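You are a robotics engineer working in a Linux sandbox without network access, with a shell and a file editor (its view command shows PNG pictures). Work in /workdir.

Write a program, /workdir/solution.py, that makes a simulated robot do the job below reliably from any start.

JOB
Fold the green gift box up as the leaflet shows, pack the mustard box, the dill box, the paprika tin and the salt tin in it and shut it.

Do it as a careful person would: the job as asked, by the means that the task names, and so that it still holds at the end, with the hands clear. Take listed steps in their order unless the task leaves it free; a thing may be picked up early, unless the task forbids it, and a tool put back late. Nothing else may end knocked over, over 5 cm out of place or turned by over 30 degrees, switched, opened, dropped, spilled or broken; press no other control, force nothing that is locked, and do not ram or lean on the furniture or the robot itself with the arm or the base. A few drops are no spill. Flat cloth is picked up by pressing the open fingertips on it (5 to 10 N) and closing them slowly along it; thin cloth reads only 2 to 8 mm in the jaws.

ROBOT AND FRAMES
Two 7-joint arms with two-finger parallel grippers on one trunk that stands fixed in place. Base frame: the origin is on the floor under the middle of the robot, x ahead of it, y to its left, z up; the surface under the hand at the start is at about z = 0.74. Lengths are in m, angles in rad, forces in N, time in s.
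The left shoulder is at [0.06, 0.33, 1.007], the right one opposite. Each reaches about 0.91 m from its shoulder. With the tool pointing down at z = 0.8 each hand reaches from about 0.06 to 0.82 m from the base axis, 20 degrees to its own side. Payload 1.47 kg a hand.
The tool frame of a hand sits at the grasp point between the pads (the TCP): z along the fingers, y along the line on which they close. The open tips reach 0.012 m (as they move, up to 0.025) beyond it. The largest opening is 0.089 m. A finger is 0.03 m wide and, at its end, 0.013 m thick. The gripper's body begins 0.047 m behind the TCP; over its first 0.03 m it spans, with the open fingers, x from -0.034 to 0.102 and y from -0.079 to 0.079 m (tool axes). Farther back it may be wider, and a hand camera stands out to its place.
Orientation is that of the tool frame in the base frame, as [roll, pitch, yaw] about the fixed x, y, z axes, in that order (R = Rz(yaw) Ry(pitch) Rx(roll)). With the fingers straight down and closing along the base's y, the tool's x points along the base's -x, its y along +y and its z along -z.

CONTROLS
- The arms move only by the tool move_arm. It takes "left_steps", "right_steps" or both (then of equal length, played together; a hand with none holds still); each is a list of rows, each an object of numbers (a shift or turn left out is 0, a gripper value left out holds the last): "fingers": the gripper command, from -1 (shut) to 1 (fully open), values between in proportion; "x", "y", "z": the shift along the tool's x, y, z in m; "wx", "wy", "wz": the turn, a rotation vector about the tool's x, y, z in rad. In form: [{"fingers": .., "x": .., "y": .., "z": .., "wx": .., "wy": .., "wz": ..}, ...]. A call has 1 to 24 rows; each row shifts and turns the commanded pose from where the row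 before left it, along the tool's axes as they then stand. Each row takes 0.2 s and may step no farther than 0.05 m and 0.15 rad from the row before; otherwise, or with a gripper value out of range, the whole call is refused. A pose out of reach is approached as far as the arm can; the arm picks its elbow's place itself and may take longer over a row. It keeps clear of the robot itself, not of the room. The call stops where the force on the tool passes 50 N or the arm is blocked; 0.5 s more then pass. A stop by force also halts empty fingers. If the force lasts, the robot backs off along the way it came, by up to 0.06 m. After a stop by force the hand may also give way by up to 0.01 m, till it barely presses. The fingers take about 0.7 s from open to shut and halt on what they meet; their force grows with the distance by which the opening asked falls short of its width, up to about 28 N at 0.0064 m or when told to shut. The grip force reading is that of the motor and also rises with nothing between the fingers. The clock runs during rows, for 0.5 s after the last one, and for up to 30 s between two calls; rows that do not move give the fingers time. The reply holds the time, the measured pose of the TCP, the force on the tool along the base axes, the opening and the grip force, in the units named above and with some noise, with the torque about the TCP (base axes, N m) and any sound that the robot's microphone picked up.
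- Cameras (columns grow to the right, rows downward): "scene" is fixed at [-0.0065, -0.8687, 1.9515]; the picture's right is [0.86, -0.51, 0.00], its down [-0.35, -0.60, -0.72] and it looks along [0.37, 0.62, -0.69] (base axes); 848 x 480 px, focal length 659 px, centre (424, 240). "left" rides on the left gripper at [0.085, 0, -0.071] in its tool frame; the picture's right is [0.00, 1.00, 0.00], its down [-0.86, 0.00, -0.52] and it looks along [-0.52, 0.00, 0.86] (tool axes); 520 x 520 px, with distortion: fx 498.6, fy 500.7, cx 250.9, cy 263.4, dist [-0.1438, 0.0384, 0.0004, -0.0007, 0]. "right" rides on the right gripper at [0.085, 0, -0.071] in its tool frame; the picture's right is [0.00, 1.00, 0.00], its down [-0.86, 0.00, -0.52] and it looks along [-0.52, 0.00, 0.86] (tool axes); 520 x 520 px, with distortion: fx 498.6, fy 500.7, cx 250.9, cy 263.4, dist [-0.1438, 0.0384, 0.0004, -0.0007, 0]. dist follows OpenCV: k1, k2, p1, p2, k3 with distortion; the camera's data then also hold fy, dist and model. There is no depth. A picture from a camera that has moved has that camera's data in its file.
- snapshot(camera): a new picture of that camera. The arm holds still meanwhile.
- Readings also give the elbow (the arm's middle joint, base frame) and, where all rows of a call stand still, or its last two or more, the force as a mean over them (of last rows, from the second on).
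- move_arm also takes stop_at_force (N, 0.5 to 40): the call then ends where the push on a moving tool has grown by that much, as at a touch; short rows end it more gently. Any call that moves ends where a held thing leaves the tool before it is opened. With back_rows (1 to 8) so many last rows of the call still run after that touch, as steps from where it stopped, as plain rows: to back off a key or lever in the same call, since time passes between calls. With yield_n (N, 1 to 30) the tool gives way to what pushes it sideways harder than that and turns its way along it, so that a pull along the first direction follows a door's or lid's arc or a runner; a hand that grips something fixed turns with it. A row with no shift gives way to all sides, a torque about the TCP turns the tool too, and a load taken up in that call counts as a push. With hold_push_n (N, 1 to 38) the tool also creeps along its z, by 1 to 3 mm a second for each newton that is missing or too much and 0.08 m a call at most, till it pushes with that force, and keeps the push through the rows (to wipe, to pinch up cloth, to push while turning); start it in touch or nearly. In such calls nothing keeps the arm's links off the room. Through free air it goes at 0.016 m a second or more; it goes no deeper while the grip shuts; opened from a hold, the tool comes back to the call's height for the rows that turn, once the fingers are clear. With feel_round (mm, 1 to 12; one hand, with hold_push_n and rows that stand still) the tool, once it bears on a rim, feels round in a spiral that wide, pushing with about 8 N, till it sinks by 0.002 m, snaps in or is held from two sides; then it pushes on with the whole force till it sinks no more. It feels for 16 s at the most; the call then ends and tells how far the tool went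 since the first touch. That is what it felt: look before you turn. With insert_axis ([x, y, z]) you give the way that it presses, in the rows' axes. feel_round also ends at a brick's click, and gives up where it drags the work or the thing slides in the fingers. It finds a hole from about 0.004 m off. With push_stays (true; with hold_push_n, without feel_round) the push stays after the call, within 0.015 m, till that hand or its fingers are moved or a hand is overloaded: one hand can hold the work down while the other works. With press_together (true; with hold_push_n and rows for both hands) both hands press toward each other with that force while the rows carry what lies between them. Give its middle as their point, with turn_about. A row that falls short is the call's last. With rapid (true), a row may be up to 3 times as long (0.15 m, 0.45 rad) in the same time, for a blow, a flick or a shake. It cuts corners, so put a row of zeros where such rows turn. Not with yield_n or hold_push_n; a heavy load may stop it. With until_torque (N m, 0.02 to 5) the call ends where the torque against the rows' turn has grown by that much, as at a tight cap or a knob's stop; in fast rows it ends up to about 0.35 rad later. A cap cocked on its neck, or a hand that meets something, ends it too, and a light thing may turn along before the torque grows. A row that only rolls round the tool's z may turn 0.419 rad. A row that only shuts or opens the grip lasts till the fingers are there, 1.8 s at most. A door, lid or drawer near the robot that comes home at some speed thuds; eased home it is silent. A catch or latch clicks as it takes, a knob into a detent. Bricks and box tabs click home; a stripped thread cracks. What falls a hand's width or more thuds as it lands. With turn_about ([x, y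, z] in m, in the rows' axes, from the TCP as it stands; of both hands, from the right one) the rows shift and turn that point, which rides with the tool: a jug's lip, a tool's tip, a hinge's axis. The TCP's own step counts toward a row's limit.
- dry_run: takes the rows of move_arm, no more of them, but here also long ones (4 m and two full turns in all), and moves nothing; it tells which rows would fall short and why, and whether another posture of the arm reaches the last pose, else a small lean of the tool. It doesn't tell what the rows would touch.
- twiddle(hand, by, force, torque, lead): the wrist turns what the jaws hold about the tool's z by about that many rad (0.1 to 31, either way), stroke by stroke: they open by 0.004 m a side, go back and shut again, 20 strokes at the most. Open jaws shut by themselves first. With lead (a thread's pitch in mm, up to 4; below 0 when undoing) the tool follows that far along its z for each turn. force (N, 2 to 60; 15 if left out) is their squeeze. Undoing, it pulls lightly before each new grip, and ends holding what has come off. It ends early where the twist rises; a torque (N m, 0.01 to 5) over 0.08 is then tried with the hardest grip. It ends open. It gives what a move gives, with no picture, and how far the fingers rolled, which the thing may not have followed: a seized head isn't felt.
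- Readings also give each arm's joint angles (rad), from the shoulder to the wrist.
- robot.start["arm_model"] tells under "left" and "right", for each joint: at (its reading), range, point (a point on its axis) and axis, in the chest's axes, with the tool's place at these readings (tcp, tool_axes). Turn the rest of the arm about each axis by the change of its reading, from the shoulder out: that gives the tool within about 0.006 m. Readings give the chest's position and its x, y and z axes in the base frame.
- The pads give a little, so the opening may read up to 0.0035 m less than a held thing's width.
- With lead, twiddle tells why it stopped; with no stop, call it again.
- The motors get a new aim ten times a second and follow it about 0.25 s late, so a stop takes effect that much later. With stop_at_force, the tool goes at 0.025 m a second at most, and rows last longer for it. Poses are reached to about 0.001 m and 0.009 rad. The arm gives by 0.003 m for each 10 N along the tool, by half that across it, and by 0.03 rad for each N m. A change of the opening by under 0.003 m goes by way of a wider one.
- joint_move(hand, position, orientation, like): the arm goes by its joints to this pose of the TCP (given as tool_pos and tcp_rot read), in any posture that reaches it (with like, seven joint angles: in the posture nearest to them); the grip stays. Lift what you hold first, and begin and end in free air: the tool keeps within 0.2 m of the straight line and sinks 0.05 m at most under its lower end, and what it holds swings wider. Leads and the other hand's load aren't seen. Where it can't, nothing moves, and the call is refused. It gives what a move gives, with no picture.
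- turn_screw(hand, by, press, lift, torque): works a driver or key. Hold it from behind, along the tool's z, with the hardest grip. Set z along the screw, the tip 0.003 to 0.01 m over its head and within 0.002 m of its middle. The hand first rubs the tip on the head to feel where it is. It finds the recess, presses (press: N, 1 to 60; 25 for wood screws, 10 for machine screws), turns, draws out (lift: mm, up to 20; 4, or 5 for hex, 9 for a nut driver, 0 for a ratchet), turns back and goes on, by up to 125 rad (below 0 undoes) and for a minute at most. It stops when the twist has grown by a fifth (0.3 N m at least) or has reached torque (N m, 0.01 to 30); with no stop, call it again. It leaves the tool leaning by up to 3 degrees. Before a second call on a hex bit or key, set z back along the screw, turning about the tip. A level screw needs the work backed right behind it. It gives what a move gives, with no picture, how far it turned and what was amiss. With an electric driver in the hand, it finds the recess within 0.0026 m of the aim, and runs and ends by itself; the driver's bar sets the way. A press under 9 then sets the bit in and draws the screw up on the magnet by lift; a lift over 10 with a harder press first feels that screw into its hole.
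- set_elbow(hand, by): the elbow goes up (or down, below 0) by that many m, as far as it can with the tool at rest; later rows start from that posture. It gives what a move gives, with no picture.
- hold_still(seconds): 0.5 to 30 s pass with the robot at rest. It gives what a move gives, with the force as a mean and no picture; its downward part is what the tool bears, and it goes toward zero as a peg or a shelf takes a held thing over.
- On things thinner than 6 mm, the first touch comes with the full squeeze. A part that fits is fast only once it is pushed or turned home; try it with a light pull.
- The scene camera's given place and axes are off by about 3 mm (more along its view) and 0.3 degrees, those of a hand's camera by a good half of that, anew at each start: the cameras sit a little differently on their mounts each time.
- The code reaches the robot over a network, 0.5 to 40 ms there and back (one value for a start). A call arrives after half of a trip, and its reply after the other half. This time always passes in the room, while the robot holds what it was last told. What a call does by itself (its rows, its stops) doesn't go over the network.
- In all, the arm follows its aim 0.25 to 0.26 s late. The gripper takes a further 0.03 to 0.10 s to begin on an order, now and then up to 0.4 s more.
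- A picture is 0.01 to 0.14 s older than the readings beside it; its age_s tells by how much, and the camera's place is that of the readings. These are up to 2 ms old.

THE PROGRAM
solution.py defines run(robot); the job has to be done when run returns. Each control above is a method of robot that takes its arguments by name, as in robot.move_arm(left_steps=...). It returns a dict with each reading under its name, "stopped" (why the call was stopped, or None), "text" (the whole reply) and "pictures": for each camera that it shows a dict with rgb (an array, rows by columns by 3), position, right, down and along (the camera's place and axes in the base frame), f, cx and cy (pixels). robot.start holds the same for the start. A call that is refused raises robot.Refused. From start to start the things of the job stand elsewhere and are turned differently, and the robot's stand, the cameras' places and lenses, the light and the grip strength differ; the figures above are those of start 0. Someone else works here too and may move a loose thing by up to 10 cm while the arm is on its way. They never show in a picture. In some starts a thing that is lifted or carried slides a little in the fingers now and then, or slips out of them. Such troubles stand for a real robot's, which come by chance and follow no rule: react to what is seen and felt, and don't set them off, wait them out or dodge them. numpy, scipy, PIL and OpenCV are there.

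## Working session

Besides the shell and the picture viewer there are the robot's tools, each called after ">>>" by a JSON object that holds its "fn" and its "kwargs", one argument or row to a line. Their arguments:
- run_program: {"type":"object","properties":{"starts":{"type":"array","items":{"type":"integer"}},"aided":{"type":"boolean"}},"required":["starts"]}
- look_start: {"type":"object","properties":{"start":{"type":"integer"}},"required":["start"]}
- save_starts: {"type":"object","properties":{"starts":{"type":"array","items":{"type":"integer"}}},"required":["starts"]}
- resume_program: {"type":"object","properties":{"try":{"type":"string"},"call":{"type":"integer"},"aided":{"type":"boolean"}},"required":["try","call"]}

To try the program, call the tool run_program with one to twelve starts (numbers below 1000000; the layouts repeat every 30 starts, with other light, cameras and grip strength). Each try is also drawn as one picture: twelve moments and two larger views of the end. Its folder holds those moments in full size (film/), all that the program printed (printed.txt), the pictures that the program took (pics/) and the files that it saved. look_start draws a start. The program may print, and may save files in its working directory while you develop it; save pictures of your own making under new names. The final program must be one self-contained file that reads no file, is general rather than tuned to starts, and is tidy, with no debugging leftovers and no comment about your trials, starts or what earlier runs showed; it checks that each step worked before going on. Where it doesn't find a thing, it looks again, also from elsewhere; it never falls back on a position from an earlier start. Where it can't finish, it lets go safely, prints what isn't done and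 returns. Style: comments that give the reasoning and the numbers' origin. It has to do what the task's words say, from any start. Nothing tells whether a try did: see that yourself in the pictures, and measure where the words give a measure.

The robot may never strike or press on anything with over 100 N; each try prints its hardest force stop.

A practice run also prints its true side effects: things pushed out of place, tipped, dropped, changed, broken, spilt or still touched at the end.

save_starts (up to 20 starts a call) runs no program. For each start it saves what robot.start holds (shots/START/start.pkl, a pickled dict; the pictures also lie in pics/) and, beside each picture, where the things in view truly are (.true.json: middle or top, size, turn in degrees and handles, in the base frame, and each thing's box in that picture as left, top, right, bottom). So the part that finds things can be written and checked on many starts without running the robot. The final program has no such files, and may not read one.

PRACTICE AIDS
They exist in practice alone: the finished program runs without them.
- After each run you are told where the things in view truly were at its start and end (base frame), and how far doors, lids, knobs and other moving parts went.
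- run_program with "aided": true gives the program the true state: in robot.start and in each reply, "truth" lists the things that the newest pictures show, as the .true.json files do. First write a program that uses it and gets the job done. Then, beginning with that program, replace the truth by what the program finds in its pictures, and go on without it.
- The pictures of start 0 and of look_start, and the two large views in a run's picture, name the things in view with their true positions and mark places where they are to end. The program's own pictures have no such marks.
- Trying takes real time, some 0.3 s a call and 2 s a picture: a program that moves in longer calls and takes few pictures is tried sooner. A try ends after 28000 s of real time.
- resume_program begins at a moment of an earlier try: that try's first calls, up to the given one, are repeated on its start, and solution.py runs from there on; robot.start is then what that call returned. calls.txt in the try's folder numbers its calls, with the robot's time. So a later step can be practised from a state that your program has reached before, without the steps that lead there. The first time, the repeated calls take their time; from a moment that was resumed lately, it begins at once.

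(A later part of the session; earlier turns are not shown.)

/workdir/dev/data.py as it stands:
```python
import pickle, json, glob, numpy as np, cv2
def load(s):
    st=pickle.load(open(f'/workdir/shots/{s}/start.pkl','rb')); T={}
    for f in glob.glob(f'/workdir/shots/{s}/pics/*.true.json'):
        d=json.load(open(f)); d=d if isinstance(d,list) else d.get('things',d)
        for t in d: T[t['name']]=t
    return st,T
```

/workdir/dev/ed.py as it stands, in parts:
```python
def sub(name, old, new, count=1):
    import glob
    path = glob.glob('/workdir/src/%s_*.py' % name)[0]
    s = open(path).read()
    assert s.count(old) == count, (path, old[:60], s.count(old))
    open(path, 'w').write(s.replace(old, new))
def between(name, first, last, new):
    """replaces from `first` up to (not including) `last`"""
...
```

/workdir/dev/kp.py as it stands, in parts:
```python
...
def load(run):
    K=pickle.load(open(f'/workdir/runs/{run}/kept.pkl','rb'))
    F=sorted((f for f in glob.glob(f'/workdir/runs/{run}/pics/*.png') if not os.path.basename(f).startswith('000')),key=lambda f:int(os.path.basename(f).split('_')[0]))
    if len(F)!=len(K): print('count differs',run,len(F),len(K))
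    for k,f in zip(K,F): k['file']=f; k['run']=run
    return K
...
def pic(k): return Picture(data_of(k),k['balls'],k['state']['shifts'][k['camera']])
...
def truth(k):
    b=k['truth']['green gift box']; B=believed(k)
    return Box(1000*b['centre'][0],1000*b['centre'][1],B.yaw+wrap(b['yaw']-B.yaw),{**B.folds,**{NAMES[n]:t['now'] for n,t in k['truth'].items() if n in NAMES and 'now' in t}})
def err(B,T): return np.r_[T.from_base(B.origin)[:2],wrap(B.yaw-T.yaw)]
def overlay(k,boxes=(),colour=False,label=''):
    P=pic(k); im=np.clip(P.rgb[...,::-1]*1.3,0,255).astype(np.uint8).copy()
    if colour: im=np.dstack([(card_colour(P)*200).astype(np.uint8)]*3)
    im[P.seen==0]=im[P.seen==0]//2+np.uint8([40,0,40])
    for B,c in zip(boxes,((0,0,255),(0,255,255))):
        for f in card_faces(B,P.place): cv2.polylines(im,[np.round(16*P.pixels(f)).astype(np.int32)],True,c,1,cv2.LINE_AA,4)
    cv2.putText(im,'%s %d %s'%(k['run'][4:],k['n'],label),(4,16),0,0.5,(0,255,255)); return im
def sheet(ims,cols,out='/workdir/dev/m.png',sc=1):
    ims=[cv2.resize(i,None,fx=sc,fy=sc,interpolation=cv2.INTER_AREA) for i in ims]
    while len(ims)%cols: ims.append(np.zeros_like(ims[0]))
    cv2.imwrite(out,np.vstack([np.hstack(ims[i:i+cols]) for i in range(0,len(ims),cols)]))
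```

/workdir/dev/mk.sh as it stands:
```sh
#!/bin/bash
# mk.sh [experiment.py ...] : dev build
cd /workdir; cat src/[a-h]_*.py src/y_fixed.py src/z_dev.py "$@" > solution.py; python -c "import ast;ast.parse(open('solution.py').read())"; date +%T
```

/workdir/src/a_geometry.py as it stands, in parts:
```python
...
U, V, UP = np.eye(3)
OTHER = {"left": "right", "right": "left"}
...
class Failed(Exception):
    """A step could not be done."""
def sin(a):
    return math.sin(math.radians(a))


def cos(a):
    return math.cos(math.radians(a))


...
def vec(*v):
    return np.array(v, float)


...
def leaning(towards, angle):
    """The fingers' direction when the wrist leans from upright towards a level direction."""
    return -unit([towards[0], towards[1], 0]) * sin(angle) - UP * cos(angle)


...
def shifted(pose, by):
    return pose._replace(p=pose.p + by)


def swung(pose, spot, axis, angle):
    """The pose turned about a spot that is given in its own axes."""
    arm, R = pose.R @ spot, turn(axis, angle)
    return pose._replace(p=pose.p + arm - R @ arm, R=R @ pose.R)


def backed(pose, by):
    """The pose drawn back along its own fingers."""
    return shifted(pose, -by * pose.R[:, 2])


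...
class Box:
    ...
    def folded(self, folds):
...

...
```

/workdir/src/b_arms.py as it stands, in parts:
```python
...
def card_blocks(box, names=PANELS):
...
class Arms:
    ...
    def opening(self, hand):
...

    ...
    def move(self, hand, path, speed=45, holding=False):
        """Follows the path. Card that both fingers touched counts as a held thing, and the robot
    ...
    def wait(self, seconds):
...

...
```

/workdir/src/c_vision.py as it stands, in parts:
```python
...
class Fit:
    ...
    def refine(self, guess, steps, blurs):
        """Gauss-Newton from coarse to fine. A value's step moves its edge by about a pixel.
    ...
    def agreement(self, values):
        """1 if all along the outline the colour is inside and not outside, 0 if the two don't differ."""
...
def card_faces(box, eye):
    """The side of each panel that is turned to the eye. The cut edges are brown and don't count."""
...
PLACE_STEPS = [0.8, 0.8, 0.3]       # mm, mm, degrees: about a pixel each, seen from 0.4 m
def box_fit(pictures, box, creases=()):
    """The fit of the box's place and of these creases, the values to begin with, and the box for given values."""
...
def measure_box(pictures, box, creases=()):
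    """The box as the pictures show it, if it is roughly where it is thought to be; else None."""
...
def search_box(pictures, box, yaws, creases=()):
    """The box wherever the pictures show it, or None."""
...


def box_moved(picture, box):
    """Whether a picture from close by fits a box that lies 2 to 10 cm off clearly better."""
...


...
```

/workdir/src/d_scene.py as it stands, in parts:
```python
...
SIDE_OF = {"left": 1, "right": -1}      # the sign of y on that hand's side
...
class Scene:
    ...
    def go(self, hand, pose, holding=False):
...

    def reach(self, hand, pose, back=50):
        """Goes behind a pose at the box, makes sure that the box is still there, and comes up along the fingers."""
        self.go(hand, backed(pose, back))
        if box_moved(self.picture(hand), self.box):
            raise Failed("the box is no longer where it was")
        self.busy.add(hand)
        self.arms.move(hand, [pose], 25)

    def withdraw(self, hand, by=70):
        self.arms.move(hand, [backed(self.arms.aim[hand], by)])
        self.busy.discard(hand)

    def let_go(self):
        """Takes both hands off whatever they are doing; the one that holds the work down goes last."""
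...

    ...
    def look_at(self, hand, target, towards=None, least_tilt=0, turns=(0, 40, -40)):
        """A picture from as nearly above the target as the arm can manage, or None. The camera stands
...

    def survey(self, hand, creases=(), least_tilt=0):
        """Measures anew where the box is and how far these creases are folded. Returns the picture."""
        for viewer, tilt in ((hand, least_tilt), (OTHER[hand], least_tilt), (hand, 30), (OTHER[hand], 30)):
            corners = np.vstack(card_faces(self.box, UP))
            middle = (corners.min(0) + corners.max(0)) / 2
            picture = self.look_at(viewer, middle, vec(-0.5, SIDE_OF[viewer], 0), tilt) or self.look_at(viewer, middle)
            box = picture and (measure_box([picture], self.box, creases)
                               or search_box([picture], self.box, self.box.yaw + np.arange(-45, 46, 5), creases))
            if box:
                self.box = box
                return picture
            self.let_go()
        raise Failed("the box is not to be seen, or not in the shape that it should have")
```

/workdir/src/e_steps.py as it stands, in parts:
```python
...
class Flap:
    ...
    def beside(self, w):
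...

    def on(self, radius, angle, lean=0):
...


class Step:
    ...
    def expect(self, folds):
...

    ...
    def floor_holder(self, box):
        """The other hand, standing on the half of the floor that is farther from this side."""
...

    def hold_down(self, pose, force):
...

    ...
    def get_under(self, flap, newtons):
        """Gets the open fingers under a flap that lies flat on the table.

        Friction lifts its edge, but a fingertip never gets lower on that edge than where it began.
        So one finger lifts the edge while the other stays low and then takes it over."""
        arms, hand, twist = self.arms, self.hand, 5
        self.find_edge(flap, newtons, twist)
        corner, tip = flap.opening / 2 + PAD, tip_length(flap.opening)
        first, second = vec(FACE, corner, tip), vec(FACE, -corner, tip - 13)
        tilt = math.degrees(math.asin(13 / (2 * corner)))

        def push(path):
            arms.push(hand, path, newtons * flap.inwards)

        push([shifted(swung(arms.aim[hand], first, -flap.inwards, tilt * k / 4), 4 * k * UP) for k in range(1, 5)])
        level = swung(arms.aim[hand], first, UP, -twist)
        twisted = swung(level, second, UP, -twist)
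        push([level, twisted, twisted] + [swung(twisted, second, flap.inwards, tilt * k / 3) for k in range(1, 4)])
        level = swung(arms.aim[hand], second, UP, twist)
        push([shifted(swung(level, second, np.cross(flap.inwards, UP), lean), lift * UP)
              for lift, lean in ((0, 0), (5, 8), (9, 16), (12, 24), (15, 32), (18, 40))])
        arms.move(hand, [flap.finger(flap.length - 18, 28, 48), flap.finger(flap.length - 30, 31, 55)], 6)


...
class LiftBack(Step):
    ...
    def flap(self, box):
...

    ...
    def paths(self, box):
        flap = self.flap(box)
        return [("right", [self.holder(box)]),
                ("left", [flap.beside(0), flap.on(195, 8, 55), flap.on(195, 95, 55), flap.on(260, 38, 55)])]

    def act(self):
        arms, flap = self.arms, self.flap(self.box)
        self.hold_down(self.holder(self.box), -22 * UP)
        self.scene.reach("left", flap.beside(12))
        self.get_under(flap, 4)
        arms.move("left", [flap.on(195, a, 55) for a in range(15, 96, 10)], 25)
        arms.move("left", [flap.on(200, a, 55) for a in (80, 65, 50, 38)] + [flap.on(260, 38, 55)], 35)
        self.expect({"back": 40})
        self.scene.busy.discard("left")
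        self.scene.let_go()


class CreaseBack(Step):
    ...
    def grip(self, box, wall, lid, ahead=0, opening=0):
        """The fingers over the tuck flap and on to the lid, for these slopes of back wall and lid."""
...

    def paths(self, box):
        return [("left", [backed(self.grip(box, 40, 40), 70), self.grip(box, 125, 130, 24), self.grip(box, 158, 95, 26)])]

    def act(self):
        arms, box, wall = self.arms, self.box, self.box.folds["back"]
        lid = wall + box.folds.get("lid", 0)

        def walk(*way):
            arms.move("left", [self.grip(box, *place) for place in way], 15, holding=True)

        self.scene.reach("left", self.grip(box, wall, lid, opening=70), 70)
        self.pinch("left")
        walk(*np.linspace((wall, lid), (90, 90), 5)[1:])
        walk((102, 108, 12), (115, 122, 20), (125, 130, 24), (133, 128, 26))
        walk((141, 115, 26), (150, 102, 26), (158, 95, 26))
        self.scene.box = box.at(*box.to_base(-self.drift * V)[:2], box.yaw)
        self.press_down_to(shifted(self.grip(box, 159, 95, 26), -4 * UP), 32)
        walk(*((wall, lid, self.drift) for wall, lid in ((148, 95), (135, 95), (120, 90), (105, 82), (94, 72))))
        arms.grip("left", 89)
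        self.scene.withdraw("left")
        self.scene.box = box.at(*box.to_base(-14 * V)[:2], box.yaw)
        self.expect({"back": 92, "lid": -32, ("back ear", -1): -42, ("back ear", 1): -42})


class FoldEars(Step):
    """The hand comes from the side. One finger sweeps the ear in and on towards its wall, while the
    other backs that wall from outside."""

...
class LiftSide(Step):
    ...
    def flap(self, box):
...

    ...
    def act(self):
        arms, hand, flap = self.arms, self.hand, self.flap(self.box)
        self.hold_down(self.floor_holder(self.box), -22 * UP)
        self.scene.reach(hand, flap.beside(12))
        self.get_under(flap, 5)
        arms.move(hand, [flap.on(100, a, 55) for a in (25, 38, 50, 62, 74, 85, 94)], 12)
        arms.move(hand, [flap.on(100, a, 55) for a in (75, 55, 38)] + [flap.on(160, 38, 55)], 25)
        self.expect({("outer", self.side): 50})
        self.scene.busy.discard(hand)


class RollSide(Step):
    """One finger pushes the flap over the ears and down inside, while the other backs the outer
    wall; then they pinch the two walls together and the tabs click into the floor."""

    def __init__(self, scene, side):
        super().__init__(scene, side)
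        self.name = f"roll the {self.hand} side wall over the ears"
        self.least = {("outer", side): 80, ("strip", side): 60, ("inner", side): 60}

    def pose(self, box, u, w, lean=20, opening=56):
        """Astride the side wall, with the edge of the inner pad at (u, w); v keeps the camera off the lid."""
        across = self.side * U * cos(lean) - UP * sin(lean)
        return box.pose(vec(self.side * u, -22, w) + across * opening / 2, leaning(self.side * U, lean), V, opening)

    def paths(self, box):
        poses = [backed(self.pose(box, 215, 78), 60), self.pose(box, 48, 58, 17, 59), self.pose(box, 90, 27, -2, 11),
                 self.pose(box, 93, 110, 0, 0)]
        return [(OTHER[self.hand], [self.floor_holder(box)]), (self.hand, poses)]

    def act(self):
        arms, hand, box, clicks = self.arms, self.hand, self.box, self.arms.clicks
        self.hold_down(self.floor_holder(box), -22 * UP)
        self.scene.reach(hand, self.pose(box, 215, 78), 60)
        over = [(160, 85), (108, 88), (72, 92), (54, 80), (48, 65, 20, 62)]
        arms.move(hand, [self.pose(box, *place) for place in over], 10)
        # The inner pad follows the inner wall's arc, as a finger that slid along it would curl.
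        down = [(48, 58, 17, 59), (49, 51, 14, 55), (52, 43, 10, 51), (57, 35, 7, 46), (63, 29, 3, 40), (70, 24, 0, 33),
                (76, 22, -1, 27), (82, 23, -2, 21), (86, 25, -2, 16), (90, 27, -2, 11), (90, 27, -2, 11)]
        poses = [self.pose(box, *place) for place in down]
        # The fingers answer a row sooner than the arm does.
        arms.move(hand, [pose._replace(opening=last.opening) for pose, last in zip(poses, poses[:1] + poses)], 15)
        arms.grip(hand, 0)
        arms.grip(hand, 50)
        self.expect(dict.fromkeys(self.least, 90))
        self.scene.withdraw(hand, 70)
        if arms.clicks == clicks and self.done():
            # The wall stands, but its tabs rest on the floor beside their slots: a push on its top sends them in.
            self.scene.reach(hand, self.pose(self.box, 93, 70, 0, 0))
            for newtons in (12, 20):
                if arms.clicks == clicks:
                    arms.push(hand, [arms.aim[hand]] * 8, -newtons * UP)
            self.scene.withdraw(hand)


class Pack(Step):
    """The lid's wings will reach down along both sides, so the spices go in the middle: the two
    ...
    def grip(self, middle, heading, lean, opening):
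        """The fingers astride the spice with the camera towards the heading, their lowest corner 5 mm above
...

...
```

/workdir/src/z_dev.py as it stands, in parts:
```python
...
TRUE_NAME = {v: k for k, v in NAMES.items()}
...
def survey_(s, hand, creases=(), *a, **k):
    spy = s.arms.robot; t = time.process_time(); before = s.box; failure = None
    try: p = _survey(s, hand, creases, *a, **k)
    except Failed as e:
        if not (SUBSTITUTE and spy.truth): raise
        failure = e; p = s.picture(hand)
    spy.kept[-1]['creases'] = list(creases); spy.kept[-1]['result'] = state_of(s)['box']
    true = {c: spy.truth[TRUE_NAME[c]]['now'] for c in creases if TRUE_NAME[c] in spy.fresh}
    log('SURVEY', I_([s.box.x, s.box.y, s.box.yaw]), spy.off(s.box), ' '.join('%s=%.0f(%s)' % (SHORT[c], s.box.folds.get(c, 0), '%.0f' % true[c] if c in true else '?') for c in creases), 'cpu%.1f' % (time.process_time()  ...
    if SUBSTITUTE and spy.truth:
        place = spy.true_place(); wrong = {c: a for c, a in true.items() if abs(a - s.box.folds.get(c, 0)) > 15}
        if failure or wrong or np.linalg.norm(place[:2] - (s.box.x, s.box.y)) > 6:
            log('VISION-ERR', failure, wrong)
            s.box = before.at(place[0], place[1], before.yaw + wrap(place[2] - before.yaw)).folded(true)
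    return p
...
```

View /workdir/dev/m.png

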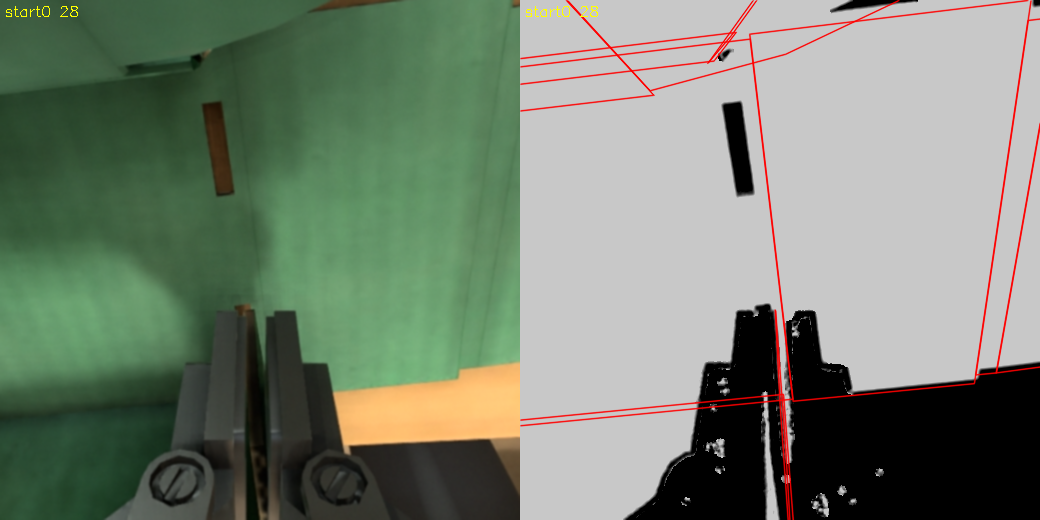

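```bash
cd /workdir; sed -i "s/    if len(F)!=len(K): print('count differs',run,len(F),len(K))/    if len(F)!=len(K): print('count differs',run,len(F),len(K)); F=F[len(F)-len(K):] if len(F)>len(K) else F/" dev/kp.py
OMP_NUM_THREADS=1 python - <<'E'
import sys; sys.path.insert(0,'dev')
from kp import *
K=load('032_start0')
ims=[]
for k in K[4:6]:
    T=truth(k).folded({('outer',1):0,('strip',1):0,('inner',1):0,('back ear',1):-44,'lid':-28,('back ear',-1):-12,'back':86,'front':78})
    ims+=[overlay(k),overlay(k,[T],True)]
    P=pic(k)
    for lid in(-28,-25,-31):
        fit,v,bo=box_fit([P],T.folded({'lid':lid})); v=fit.refine(v,PLACE_STEPS,(8,4,2)); print(lid,err(bo(v),T),fit.agreement(v))
    fit,v,bo=box_fit([P],T,['lid']); v=fit.refine(v,PLACE_STEPS+[.6],(8,4,2)); print('free',v[3:],err(bo(v),T),fit.agreement(v))
sheet(ims,2)
E
```

```text
count differs 032_start0 10 9
-28 [-0.1  1.3  0.2] 0.97809017
-25 [0.2 4.5 0.1] 0.9631121
-31 [ 0.2 -1.5  0.4] 0.97250307
free [-28.1] [-0.1  1.1  0.2] 0.97808564
-28 [0.7 1.4 0.3] 0.9771042
-25 [0.6 4.7 0.3] 0.7407644
-31 [ 0.7 -1.3  0. ] 0.9388871
free [-28.7] [0.6 0.7 0.2] 0.9764706
```

View /workdir/dev/m.png

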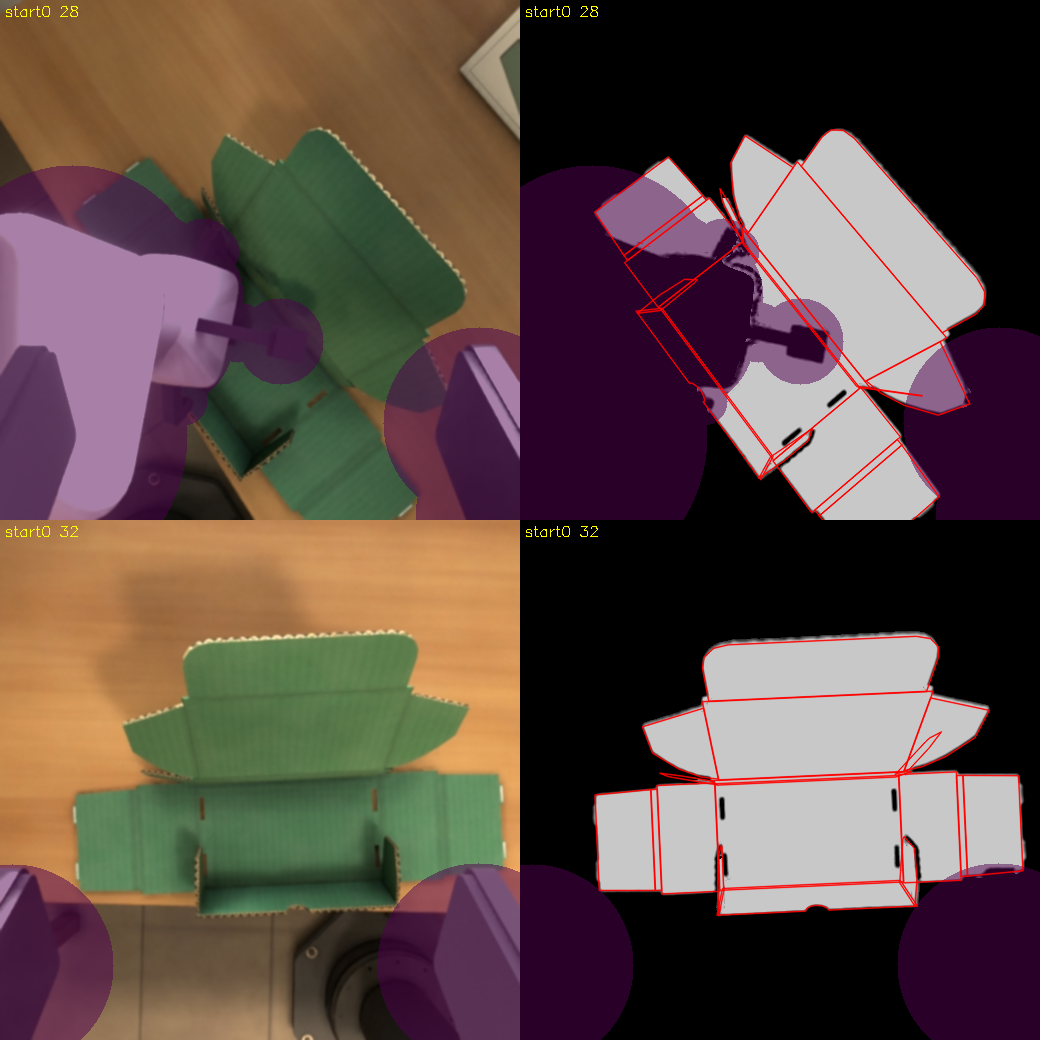

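```bash
cd /workdir; cp -r src dev/src_031; cat dev/ed.py; cat > /tmp/p1.py <<'E'
import sys; sys.path.insert(0,'/workdir/dev')
from ed import *
# scene
between('d','    def reach(self, hand, pose, back=50):','        self.arms.move(hand, [pose], 25)','''    def reach(self, hand, pose, back=50):
        """Goes behind a pose at the box, makes sure that the box is still there, and comes up along the fingers."""
        self.go(hand, backed(pose, back))
        if not self.busy and box_moved(self.picture(hand), self.box):
            thought = self.box
            self.survey(hand)
            if np.linalg.norm(self.box.origin - thought.origin) > 5 or abs(self.box.yaw - thought.yaw) > 3:
                raise Failed("the box is no longer where it was")
            self.go(hand, backed(pose, back))
        self.busy.add(hand)
        self.arms.move(hand, [pose], 25)
''')
between('d','    def survey(self, hand','        raise Failed("the box is not to be seen, or','''    def survey(self, hand, creases=(), least_tilt=0):
        """Measures anew where the box is and how far these creases are folded. Returns the picture."""
        if self.box.folds.get("back", 0) > 60:      # the raised lid creeps, and each degree of it would look like 1 mm
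            creases = list(dict.fromkeys([*creases, "lid"]))
        for viewer, tilt in ((hand, least_tilt), (OTHER[hand], least_tilt), (hand, 30), (OTHER[hand], 30)):
            middle = np.mean([block.middle for block in card_blocks(self.box, ["floor", *creases])], axis=0)
            picture = self.look_at(viewer, middle, vec(-0.5, SIDE_OF[viewer], 0), tilt) or self.look_at(viewer, middle)
            box = picture and (measure_box([picture], self.box, creases)
                               or search_box([picture], self.box, self.box.yaw + np.arange(-45, 46, 5), creases))
            if box:
                self.box = box
                return picture
            self.let_go()
        raise Failed("the box is not to be seen, or not in the shape that it should have")
''')
sub('d','middle = np.mean([block.middle for block in card_blocks(self.box, ["floor", *creases])], axis=0)','''corners = np.vstack(card_faces(self.box, UP))
            middle = (corners.min(0) + corners.max(0)) / 2
            middle = np.mean([middle, middle, *(block.middle for block in card_blocks(self.box, creases))], axis=0)''')
# steps
sub('e','''push([shifted(swung(arms.aim[hand], first, -flap.inwards, tilt * k / 4), 4 * k * UP) for k in range(1, 5)])''',
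'''# The edge draws back by about 1.5 mm as it rises.
        push([shifted(swung(arms.aim[hand], first, -flap.inwards, tilt * share), share * (16 * UP + 1.5 * flap.inwards))
              for share in np.linspace(0, 1, 7)[1:]])''')
sub('e','self.get_under(flap, 4)','self.get_under(flap, 5)')
sub('e','''                ("left", [flap.beside(0), flap.on(195, 8, 55), flap.on(195, 95, 55), flap.on(260, 38, 55)])]
''','''                ("left", [flap.beside(0), flap.on(195, 8, 55), flap.on(195, 95, 55), flap.on(260, 38, 55)])]

    def suits(self, box, strain, spare):
        return self.flap(box).beside(0).p[0] > self.scene.edge + 35 and super().suits(box, strain, spare)    # both tips on the table
''')
between('e','        walk((102, 108, 12)','        walk((141, 115, 26)','''        walk((102, 108, 12), (115, 122, 20), (125, 130, 24), (129, 122, 26))
        # From 135 degrees on the ears have to bend. The lid must be upright by then, or the push would drive the box away.
        walk((129, 105, 26), (130, 90, 26), (144, 90, 26), (158, 90, 26))
''')
sub('e','self.grip(box, 159, 95, 26)','self.grip(box, 159, 90, 26)')
sub('e','self.grip(box, 158, 95, 26)])]','self.grip(box, 158, 90, 26)])]')
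sub('e','''        self.expect({"back": 92, "lid": -32, ("back ear", -1): -42, ("back ear", 1): -42})
''','''        self.expect({"back": 92, "lid": -32, ("back ear", -1): -42, ("back ear", 1): -42})

    def done(self):
        # The ears show best how far the wall has been bent: 161 degrees leave them at -42, and 144 at -5.
        return super().done() and self.box.folds["back ear", -1] + self.box.folds["back ear", 1] < -40
''')
between('e','class RollSide(Step):','            self.scene.withdraw(hand)\n\n\nclass Pack','''class RollSide(Step):
    """One finger pushes the flap over the ears and down inside, while the other backs the outer
    wall; then they pinch the two walls together and the tabs click into the floor."""

    def __init__(self, scene, side):
        super().__init__(scene, side)
        self.name = f"roll the {self.hand} side wall over the ears"
        self.least = {("outer", side): 80}
        self.disturbed = (("strip", side), ("inner", side))
        self.clicked = False

    def pose(self, box, u, w, lean=20, opening=56):
        """Astride the side wall, with the edge of the inner pad at (u, w); v keeps the camera off the lid."""
        across = self.side * U * cos(lean) - UP * sin(lean)
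        return box.pose(vec(self.side * u, -22, w) + across * opening / 2, leaning(self.side * U, lean), V, opening)

    def paths(self, box):
        poses = [backed(self.pose(box, 222, 55), 60), self.pose(box, 48, 58, 17, 59), self.pose(box, 90, 27, -2, 11),
                 self.pose(box, 93, 110, 0, 0)]
        return [(OTHER[self.hand], [self.floor_holder(box)]), (self.hand, poses)]

    def follow(self, places, speed):
        poses = [self.pose(self.box, *place) for place in places]
        # The fingers answer a row sooner than the arm does.
        openings = [self.arms.opening(self.hand)] + [pose.opening for pose in poses]
        self.arms.move(self.hand, [pose._replace(opening=opening) for pose, opening in zip(poses + poses[-1:], openings)], speed)

    def act(self):
        arms, hand, box, clicks = self.arms, self.hand, self.box, self.arms.clicks
        self.hold_down(self.floor_holder(box), -22 * UP)
        if box.folds.get(("inner", self.side), 0) < 40:
            self.scene.reach(hand, self.pose(box, 222, 55), 60)
            self.follow([(160, 85), (108, 88), (72, 92)], 10)
            self.follow([(54, 80), (48, 65, 20, 62)], 10)
        else:       # it has been rolled before and has sprung back, curled
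            self.scene.reach(hand, self.pose(box, 110, 100, 45, 89), 60)
            self.follow([(60, 103, 45, 89), (45, 85, 30, 75), (48, 65, 20, 62)], 10)
        # The inner pad follows the inner wall's arc, as a finger that slid along it would curl.
        self.follow([(48, 58, 17, 59), (49, 51, 14, 55), (52, 43, 10, 51)], 15)
        self.follow([(57, 35, 7, 46), (63, 29, 3, 40)], 15)
        arms.wait(4)    # the wall's top takes a set here; its spring will drive the tabs into their slots
        self.follow([(70, 24, 0, 33), (76, 22, -1, 27)], 15)
        self.follow([(82, 23, -2, 21), (86, 25, -2, 16), (90, 27, -2, 11)], 15)
        arms.grip(hand, 0)
        arms.grip(hand, 50)
        self.expect(dict.fromkeys((*self.least, *self.disturbed), 90))
        self.scene.withdraw(hand, 70)
        if arms.clicks == clicks and super().done():
            # The wall stands, but its tabs are only just in their slots: a push on its top sends them home.
            self.scene.reach(hand, self.pose(self.box, 93, 70, 0, 0))
            for newtons in (12, 20):
                if arms.clicks == clicks:
                    arms.push(hand, [arms.aim[hand]] * 8, -newtons * UP)
            self.scene.withdraw(hand)
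        self.clicked |= arms.clicks > clicks

    def done(self):
        return super().done() and self.clicked


class Pack''')
E
python /tmp/p1.py; grep -n "class Pack" -B3 -A3 src/e_steps.py; grep -n "def survey" -A22 src/d_scene.py | tail -8; grep -n "walk((102" -A8 src/e_steps.py
```

```text
def sub(name, old, new, count=1):
    import glob
    path = glob.glob('/workdir/src/%s_*.py' % name)[0]
    s = open(path).read()
    assert s.count(old) == count, (path, old[:60], s.count(old))
    open(path, 'w').write(s.replace(old, new))
def between(name, first, last, new):
    """replaces from `first` up to (not including) `last`"""
    import glob
    path = glob.glob('/workdir/src/%s_*.py' % name)[0]
    s = open(path).read()
    assert s.count(first) == 1, (first, s.count(first))
    i = s.index(first); j = s.index(last, i + 1) if last else len(s)
    open(path, 'w').write(s[:i] + new + s[j:])
475-        return super().done() and self.clicked
476-
477-
478:class Pack            self.scene.withdraw(hand)
479-
480-
481:class Pack(Step):
482-    """The lid's wings will reach down along both sides, so the spices go in the middle: the two
483-    boxes side by side, and a tin on each."""
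484-
173-            box = picture and (measure_box([picture], self.box, creases)
174-                               or search_box([picture], self.box, self.box.yaw + np.arange(-45, 46, 5), creases))
175-            if box:
176-                self.box = box
177-                return picture
178-            self.let_go()
179-        raise Failed("the box is not to be seen, or not in the shape that it should have")
180-        raise Failed("the box is not to be seen, or not in the shape that it should have")
333:        walk((102, 108, 12), (115, 122, 20), (125, 130, 24), (129, 122, 26))
334-        # From 135 degrees on the ears have to bend. The lid must be upright by then, or the push would drive the box away.
335-        walk((129, 105, 26), (130, 90, 26), (144, 90, 26), (158, 90, 26))
336-        walk((141, 115, 26), (150, 102, 26), (158, 95, 26))
337-        self.scene.box = box.at(*box.to_base(-self.drift * V)[:2], box.yaw)
338-        self.press_down_to(shifted(self.grip(box, 159, 90, 26), -4 * UP), 32)
339-        walk(*((wall, lid, self.drift) for wall, lid in ((148, 95), (135, 95), (120, 90), (105, 82), (94, 72))))
340-        arms.grip("left", 89)
341-        self.scene.withdraw("left")
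```

```bash
cd /workdir; cat > /tmp/p2.py <<'E'
import sys; sys.path.insert(0,'/workdir/dev')
from ed import *
sub('e','class Pack            self.scene.withdraw(hand)\n\n\nclass Pack(Step)','class Pack(Step)')
sub('e','        walk((141, 115, 26), (150, 102, 26), (158, 95, 26))\n','')
sub('e','[self.arms.opening(self.hand)] + [pose.opening','[None] + [pose.opening')
l='        raise Failed("the box is not to be seen, or not in the shape that it should have")\n'
sub('d',l+l,l)
l='        self.arms.move(hand, [pose], 25)\n'
sub('d',l+l,l)
sub('z','''    true = {c: spy.truth[TRUE_NAME[c]]['now'] for c in creases if TRUE_NAME[c] in spy.fresh}''','''    if s.box.folds.get('back', 0) > 60: creases = list(dict.fromkeys([*creases, 'lid']))
    true = {c: spy.truth[TRUE_NAME[c]]['now'] for c in creases if TRUE_NAME[c] in spy.fresh}''')
E
python /tmp/p2.py; cat dev/pl.sh; sed -n 1,60p dev/plan.py
```

```text
#!/bin/bash
# pl.sh STARTS... : kinematic dry run, two at a time
cd /workdir; export OMP_NUM_THREADS=1
echo "$@" | tr ' ' '\n' | xargs -P2 -I{} sh -c 'python dev/plan.py {} > /tmp/plan_{}.txt 2>&1'
for s in "$@"; do grep -v J7 /tmp/plan_$s.txt | tail -${TAIL:-400} | cut -c1-420 | awk '/HANDS|UNREACH|jump/{n[$1 $2]++; if(n[$1 $2]>2) next} {print}' | tail -7; done
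# runs the whole job on a kinematic stand-in (no vision, no physics): reach, collisions, number of carries
import sys,glob,json,time; sys.path.insert(0,'/workdir/dev')
import numpy as np
from fake import Fake
import v0
from data import load
import os
SMOKE=os.environ.get('SMOKE')
if SMOKE: os.makedirs('/tmp/smoke',exist_ok=True); os.chdir('/tmp/smoke'); os.system('rm -f /tmp/smoke/*')
def test(start,move=None,verbose=False):
    S={}
    for f in ['/workdir/solution.py'] if SMOKE else sorted(glob.glob('/workdir/src/[a-h]_*.py')): exec(compile(open(f).read(),f,'exec'),S)
    st,T=load(start); b,_=v0.true_box(T); f=Fake(S,start); f.hands=5
    Scene,Arms,Box=S['Scene'],S['Arms'],S['Box']; out=[]
    sp={n:np.array([1000*T[n]['centre'][0],1000*T[n]['centre'][1],T[n]['yaw']]) for n in S['SPICES']}
    if move is not None: b=Box(b.x+move[0],b.y+move[1],b.yaw)
    if not SMOKE: Scene.picture=lambda s,c: type('P',(),{'middle':lambda s,z:np.zeros(3)})()
    S['box_moved']=lambda *a: False
    S['search_box']=lambda *a: Box(b.x,b.y,b.yaw)
    S['calibrated']=lambda p,c,box:(box,{})
    S['table_edge']=lambda p: json.load(open('/workdir/dev/edges.json'))[str(start)]
    S['measure_box']=lambda p,box,c: box
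    names={id(v):k for k,v in S['SPICES'].items()}
    S['search_spice']=lambda p,spice,*a: sp[names[id(spice)]]
    S['search_tray']=lambda p,m: np.r_[m,sp['dill box'][2]-3]
    g=Arms.grip
    def grip(s,h,o):
        g(s,h,o); c=sys._getframe(1)
        return c.f_locals['self'].spice.width if c.f_code.co_name=='take' else 3
    Arms.grip=grip
    le=S['RaiseFront'].lift_edge
    def lift(s,*a):
        fo=Arms.force; Arms.force=lambda s_,h: -20*a[0].inwards*(sys._getframe(1).f_code.co_name=='lift_edge'); le(s,*a); Arms.force=fo
    S['RaiseFront'].lift_edge=lift
    Arms.touch_=Arms.touch; Arms.touch=lambda s,*a: s.touch_(*a) or True
    bp=S['best_place']
    def best_place(scene,steps):
        t=time.time(); r=bp(scene,steps); out.append('%s@%.0f,%.0f,%.0f[%.0fs]'%(type(steps[0]).__name__[:6]+('%+d'%steps[0].side),r.x-scene.edge,r.y,r.yaw,time.time()-t)); return r
    S['best_place']=best_place
    pl=S['RaiseFront'].plan
    def plan(s):
        t=time.time(); r=pl(s)
        if r is None: out.append('drag'); return r
        z=-r[3].R[:,2]@s.box.R; tip=s.box.from_base(r[3].p+r[3].R[:,2]*24.5)
        out.append('%s a%.0f>%.0f c%d H(%.0f,%.0f) az%.0f l%.0f c%d[%.0fs]'%('lr'[r[0]>0],r[1].crease[0],r[2].crease[0],r[1].camera,tip[0],tip[1],np.degrees(np.arctan2(z[1],z[0])),np.degrees(np.arccos(z[2])),np.sign(r[3].R[:,0]@(z*[1,1,0]@s.box.R.T)),time.time()-t)); return r
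    S['RaiseFront'].plan=plan
    pp=S['Pack'].plan
    def pplan(s):
        r=pp(s); out.append('%s%d/g%.0f'%(s.spice_name[0],r[1],s.gap(r[0]))); return r
    S['Pack'].plan=pplan
    sa=S['ShutLid'].act
    def sact(s): out.append('shut%d'%s.along); sa(s)
    S['ShutLid'].act=sact
    F=S['Failed']
    def init(s,m): Exception.__init__(s,m); ('come out' in m) or out.append('!!'+m)
    if not SMOKE: F.__init__=init
    S['print']=lambda m: out.append('' if 'folded, packed' in m else m[:90])
    t=time.time(); S['run'](f)
    print(start,'t%.0f cpu%.0f'%(f.r['t'],time.time()-t),' '.join(out),flush=True)
if __name__=='__main__':
```

```bash
cd /workdir; sed -i 's/        g(s,h,o); c=sys._getframe(1)/        g(s,h,o); c=sys._getframe(1); s.clicks+=1/' dev/plan.py; dev/pl.sh 16 0; dev/mk.sh; SMOKE=1 OMP_NUM_THREADS=1 python dev/plan.py 20 | grep -v J7 | tail -3 | cut -c1-300
```

```text
16 t645 cpu30 r a45>-40 c-1 H(48,28) az30 l25 c1[9s] LiftBa-1@95,140,0[4s] FoldEa-1@95,320,-90[4s] Pack+1@95,140,-90[0s] m0/g6 d0/g6 p0/g7 s0/g16 shut0 
0 t631 cpu28 l a45>40 c1 H(65,29) az30 l40 c1[6s] LiftBa-1@95,140,0[4s] FoldEa-1@95,340,-90[5s] Pack+1@95,140,-90[0s] m18/g7 d0/g5 p0/g6 s0/g10 shut0 
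17:05:12
  UNREACHABLE right [ 0.4 -0.3  1.1] [-1.1 -0.7  0.9  2.1  0.5  1.5  2.7]
20 t624 cpu30 r a-25>40 c-1 H(-29,29) az150 l32 c1[8s] LiftBa-1@95,140,-0[5s] FoldEa-1@95,140,-90[0s] m0/g6 d0/g6 p0/g12 s0/g6 shut0 
```

```bash
cd /workdir; OMP_NUM_THREADS=1 python dev/plan.py 20 | cut -c1-120 | head -20; cd /tmp/smoke; grep -n "STEP" log.txt | head -20 | cut -c1-80
```

```text
  UNREACHABLE right [ 0.432 -0.315  1.05 ] [-1.12 -0.65  0.88  2.14  0.49  1.47  2.73]
  J7 right t0 [ 0.01 -0.38  0.02  2.17  0.    1.34  2.95]
  J7 right t1 [ 0.02 -0.4   0.    2.18 -0.    1.34  2.86]
20 t624 cpu22 r a-25>40 c-1 H(-29,29) az150 l32 c1[6s] LiftBa-1@95,140,-0[4s] FoldEa-1@95,140,-90[0s] m0/g6 d0/g6 p0/g12
21:STEP raise the front wall call 18 cpu4
56:STEP lift the back wall call 51 cpu11
91:STEP crease the back wall call 82 cpu17
107:STEP fold in the left ears call 96 cpu18
144:STEP fold in the right ears call 129 cpu19
171:STEP lift the right side wall call 154 cpu20
187:STEP roll the right side wall over the ears call 168 cpu21
203:STEP lift the left side wall call 182 cpu21
225:STEP roll the left side wall over the ears call 202 cpu22
241:STEP pack the mustard box call 216 cpu22
260:STEP pack the dill box call 233 cpu23
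277:STEP pack the paprika tin call 248 cpu24
293:STEP pack the salt tin call 262 cpu25
310:STEP bend the lid's wings and tuck flap call 277 cpu27
347:STEP shut the lid call 312 cpu28
```

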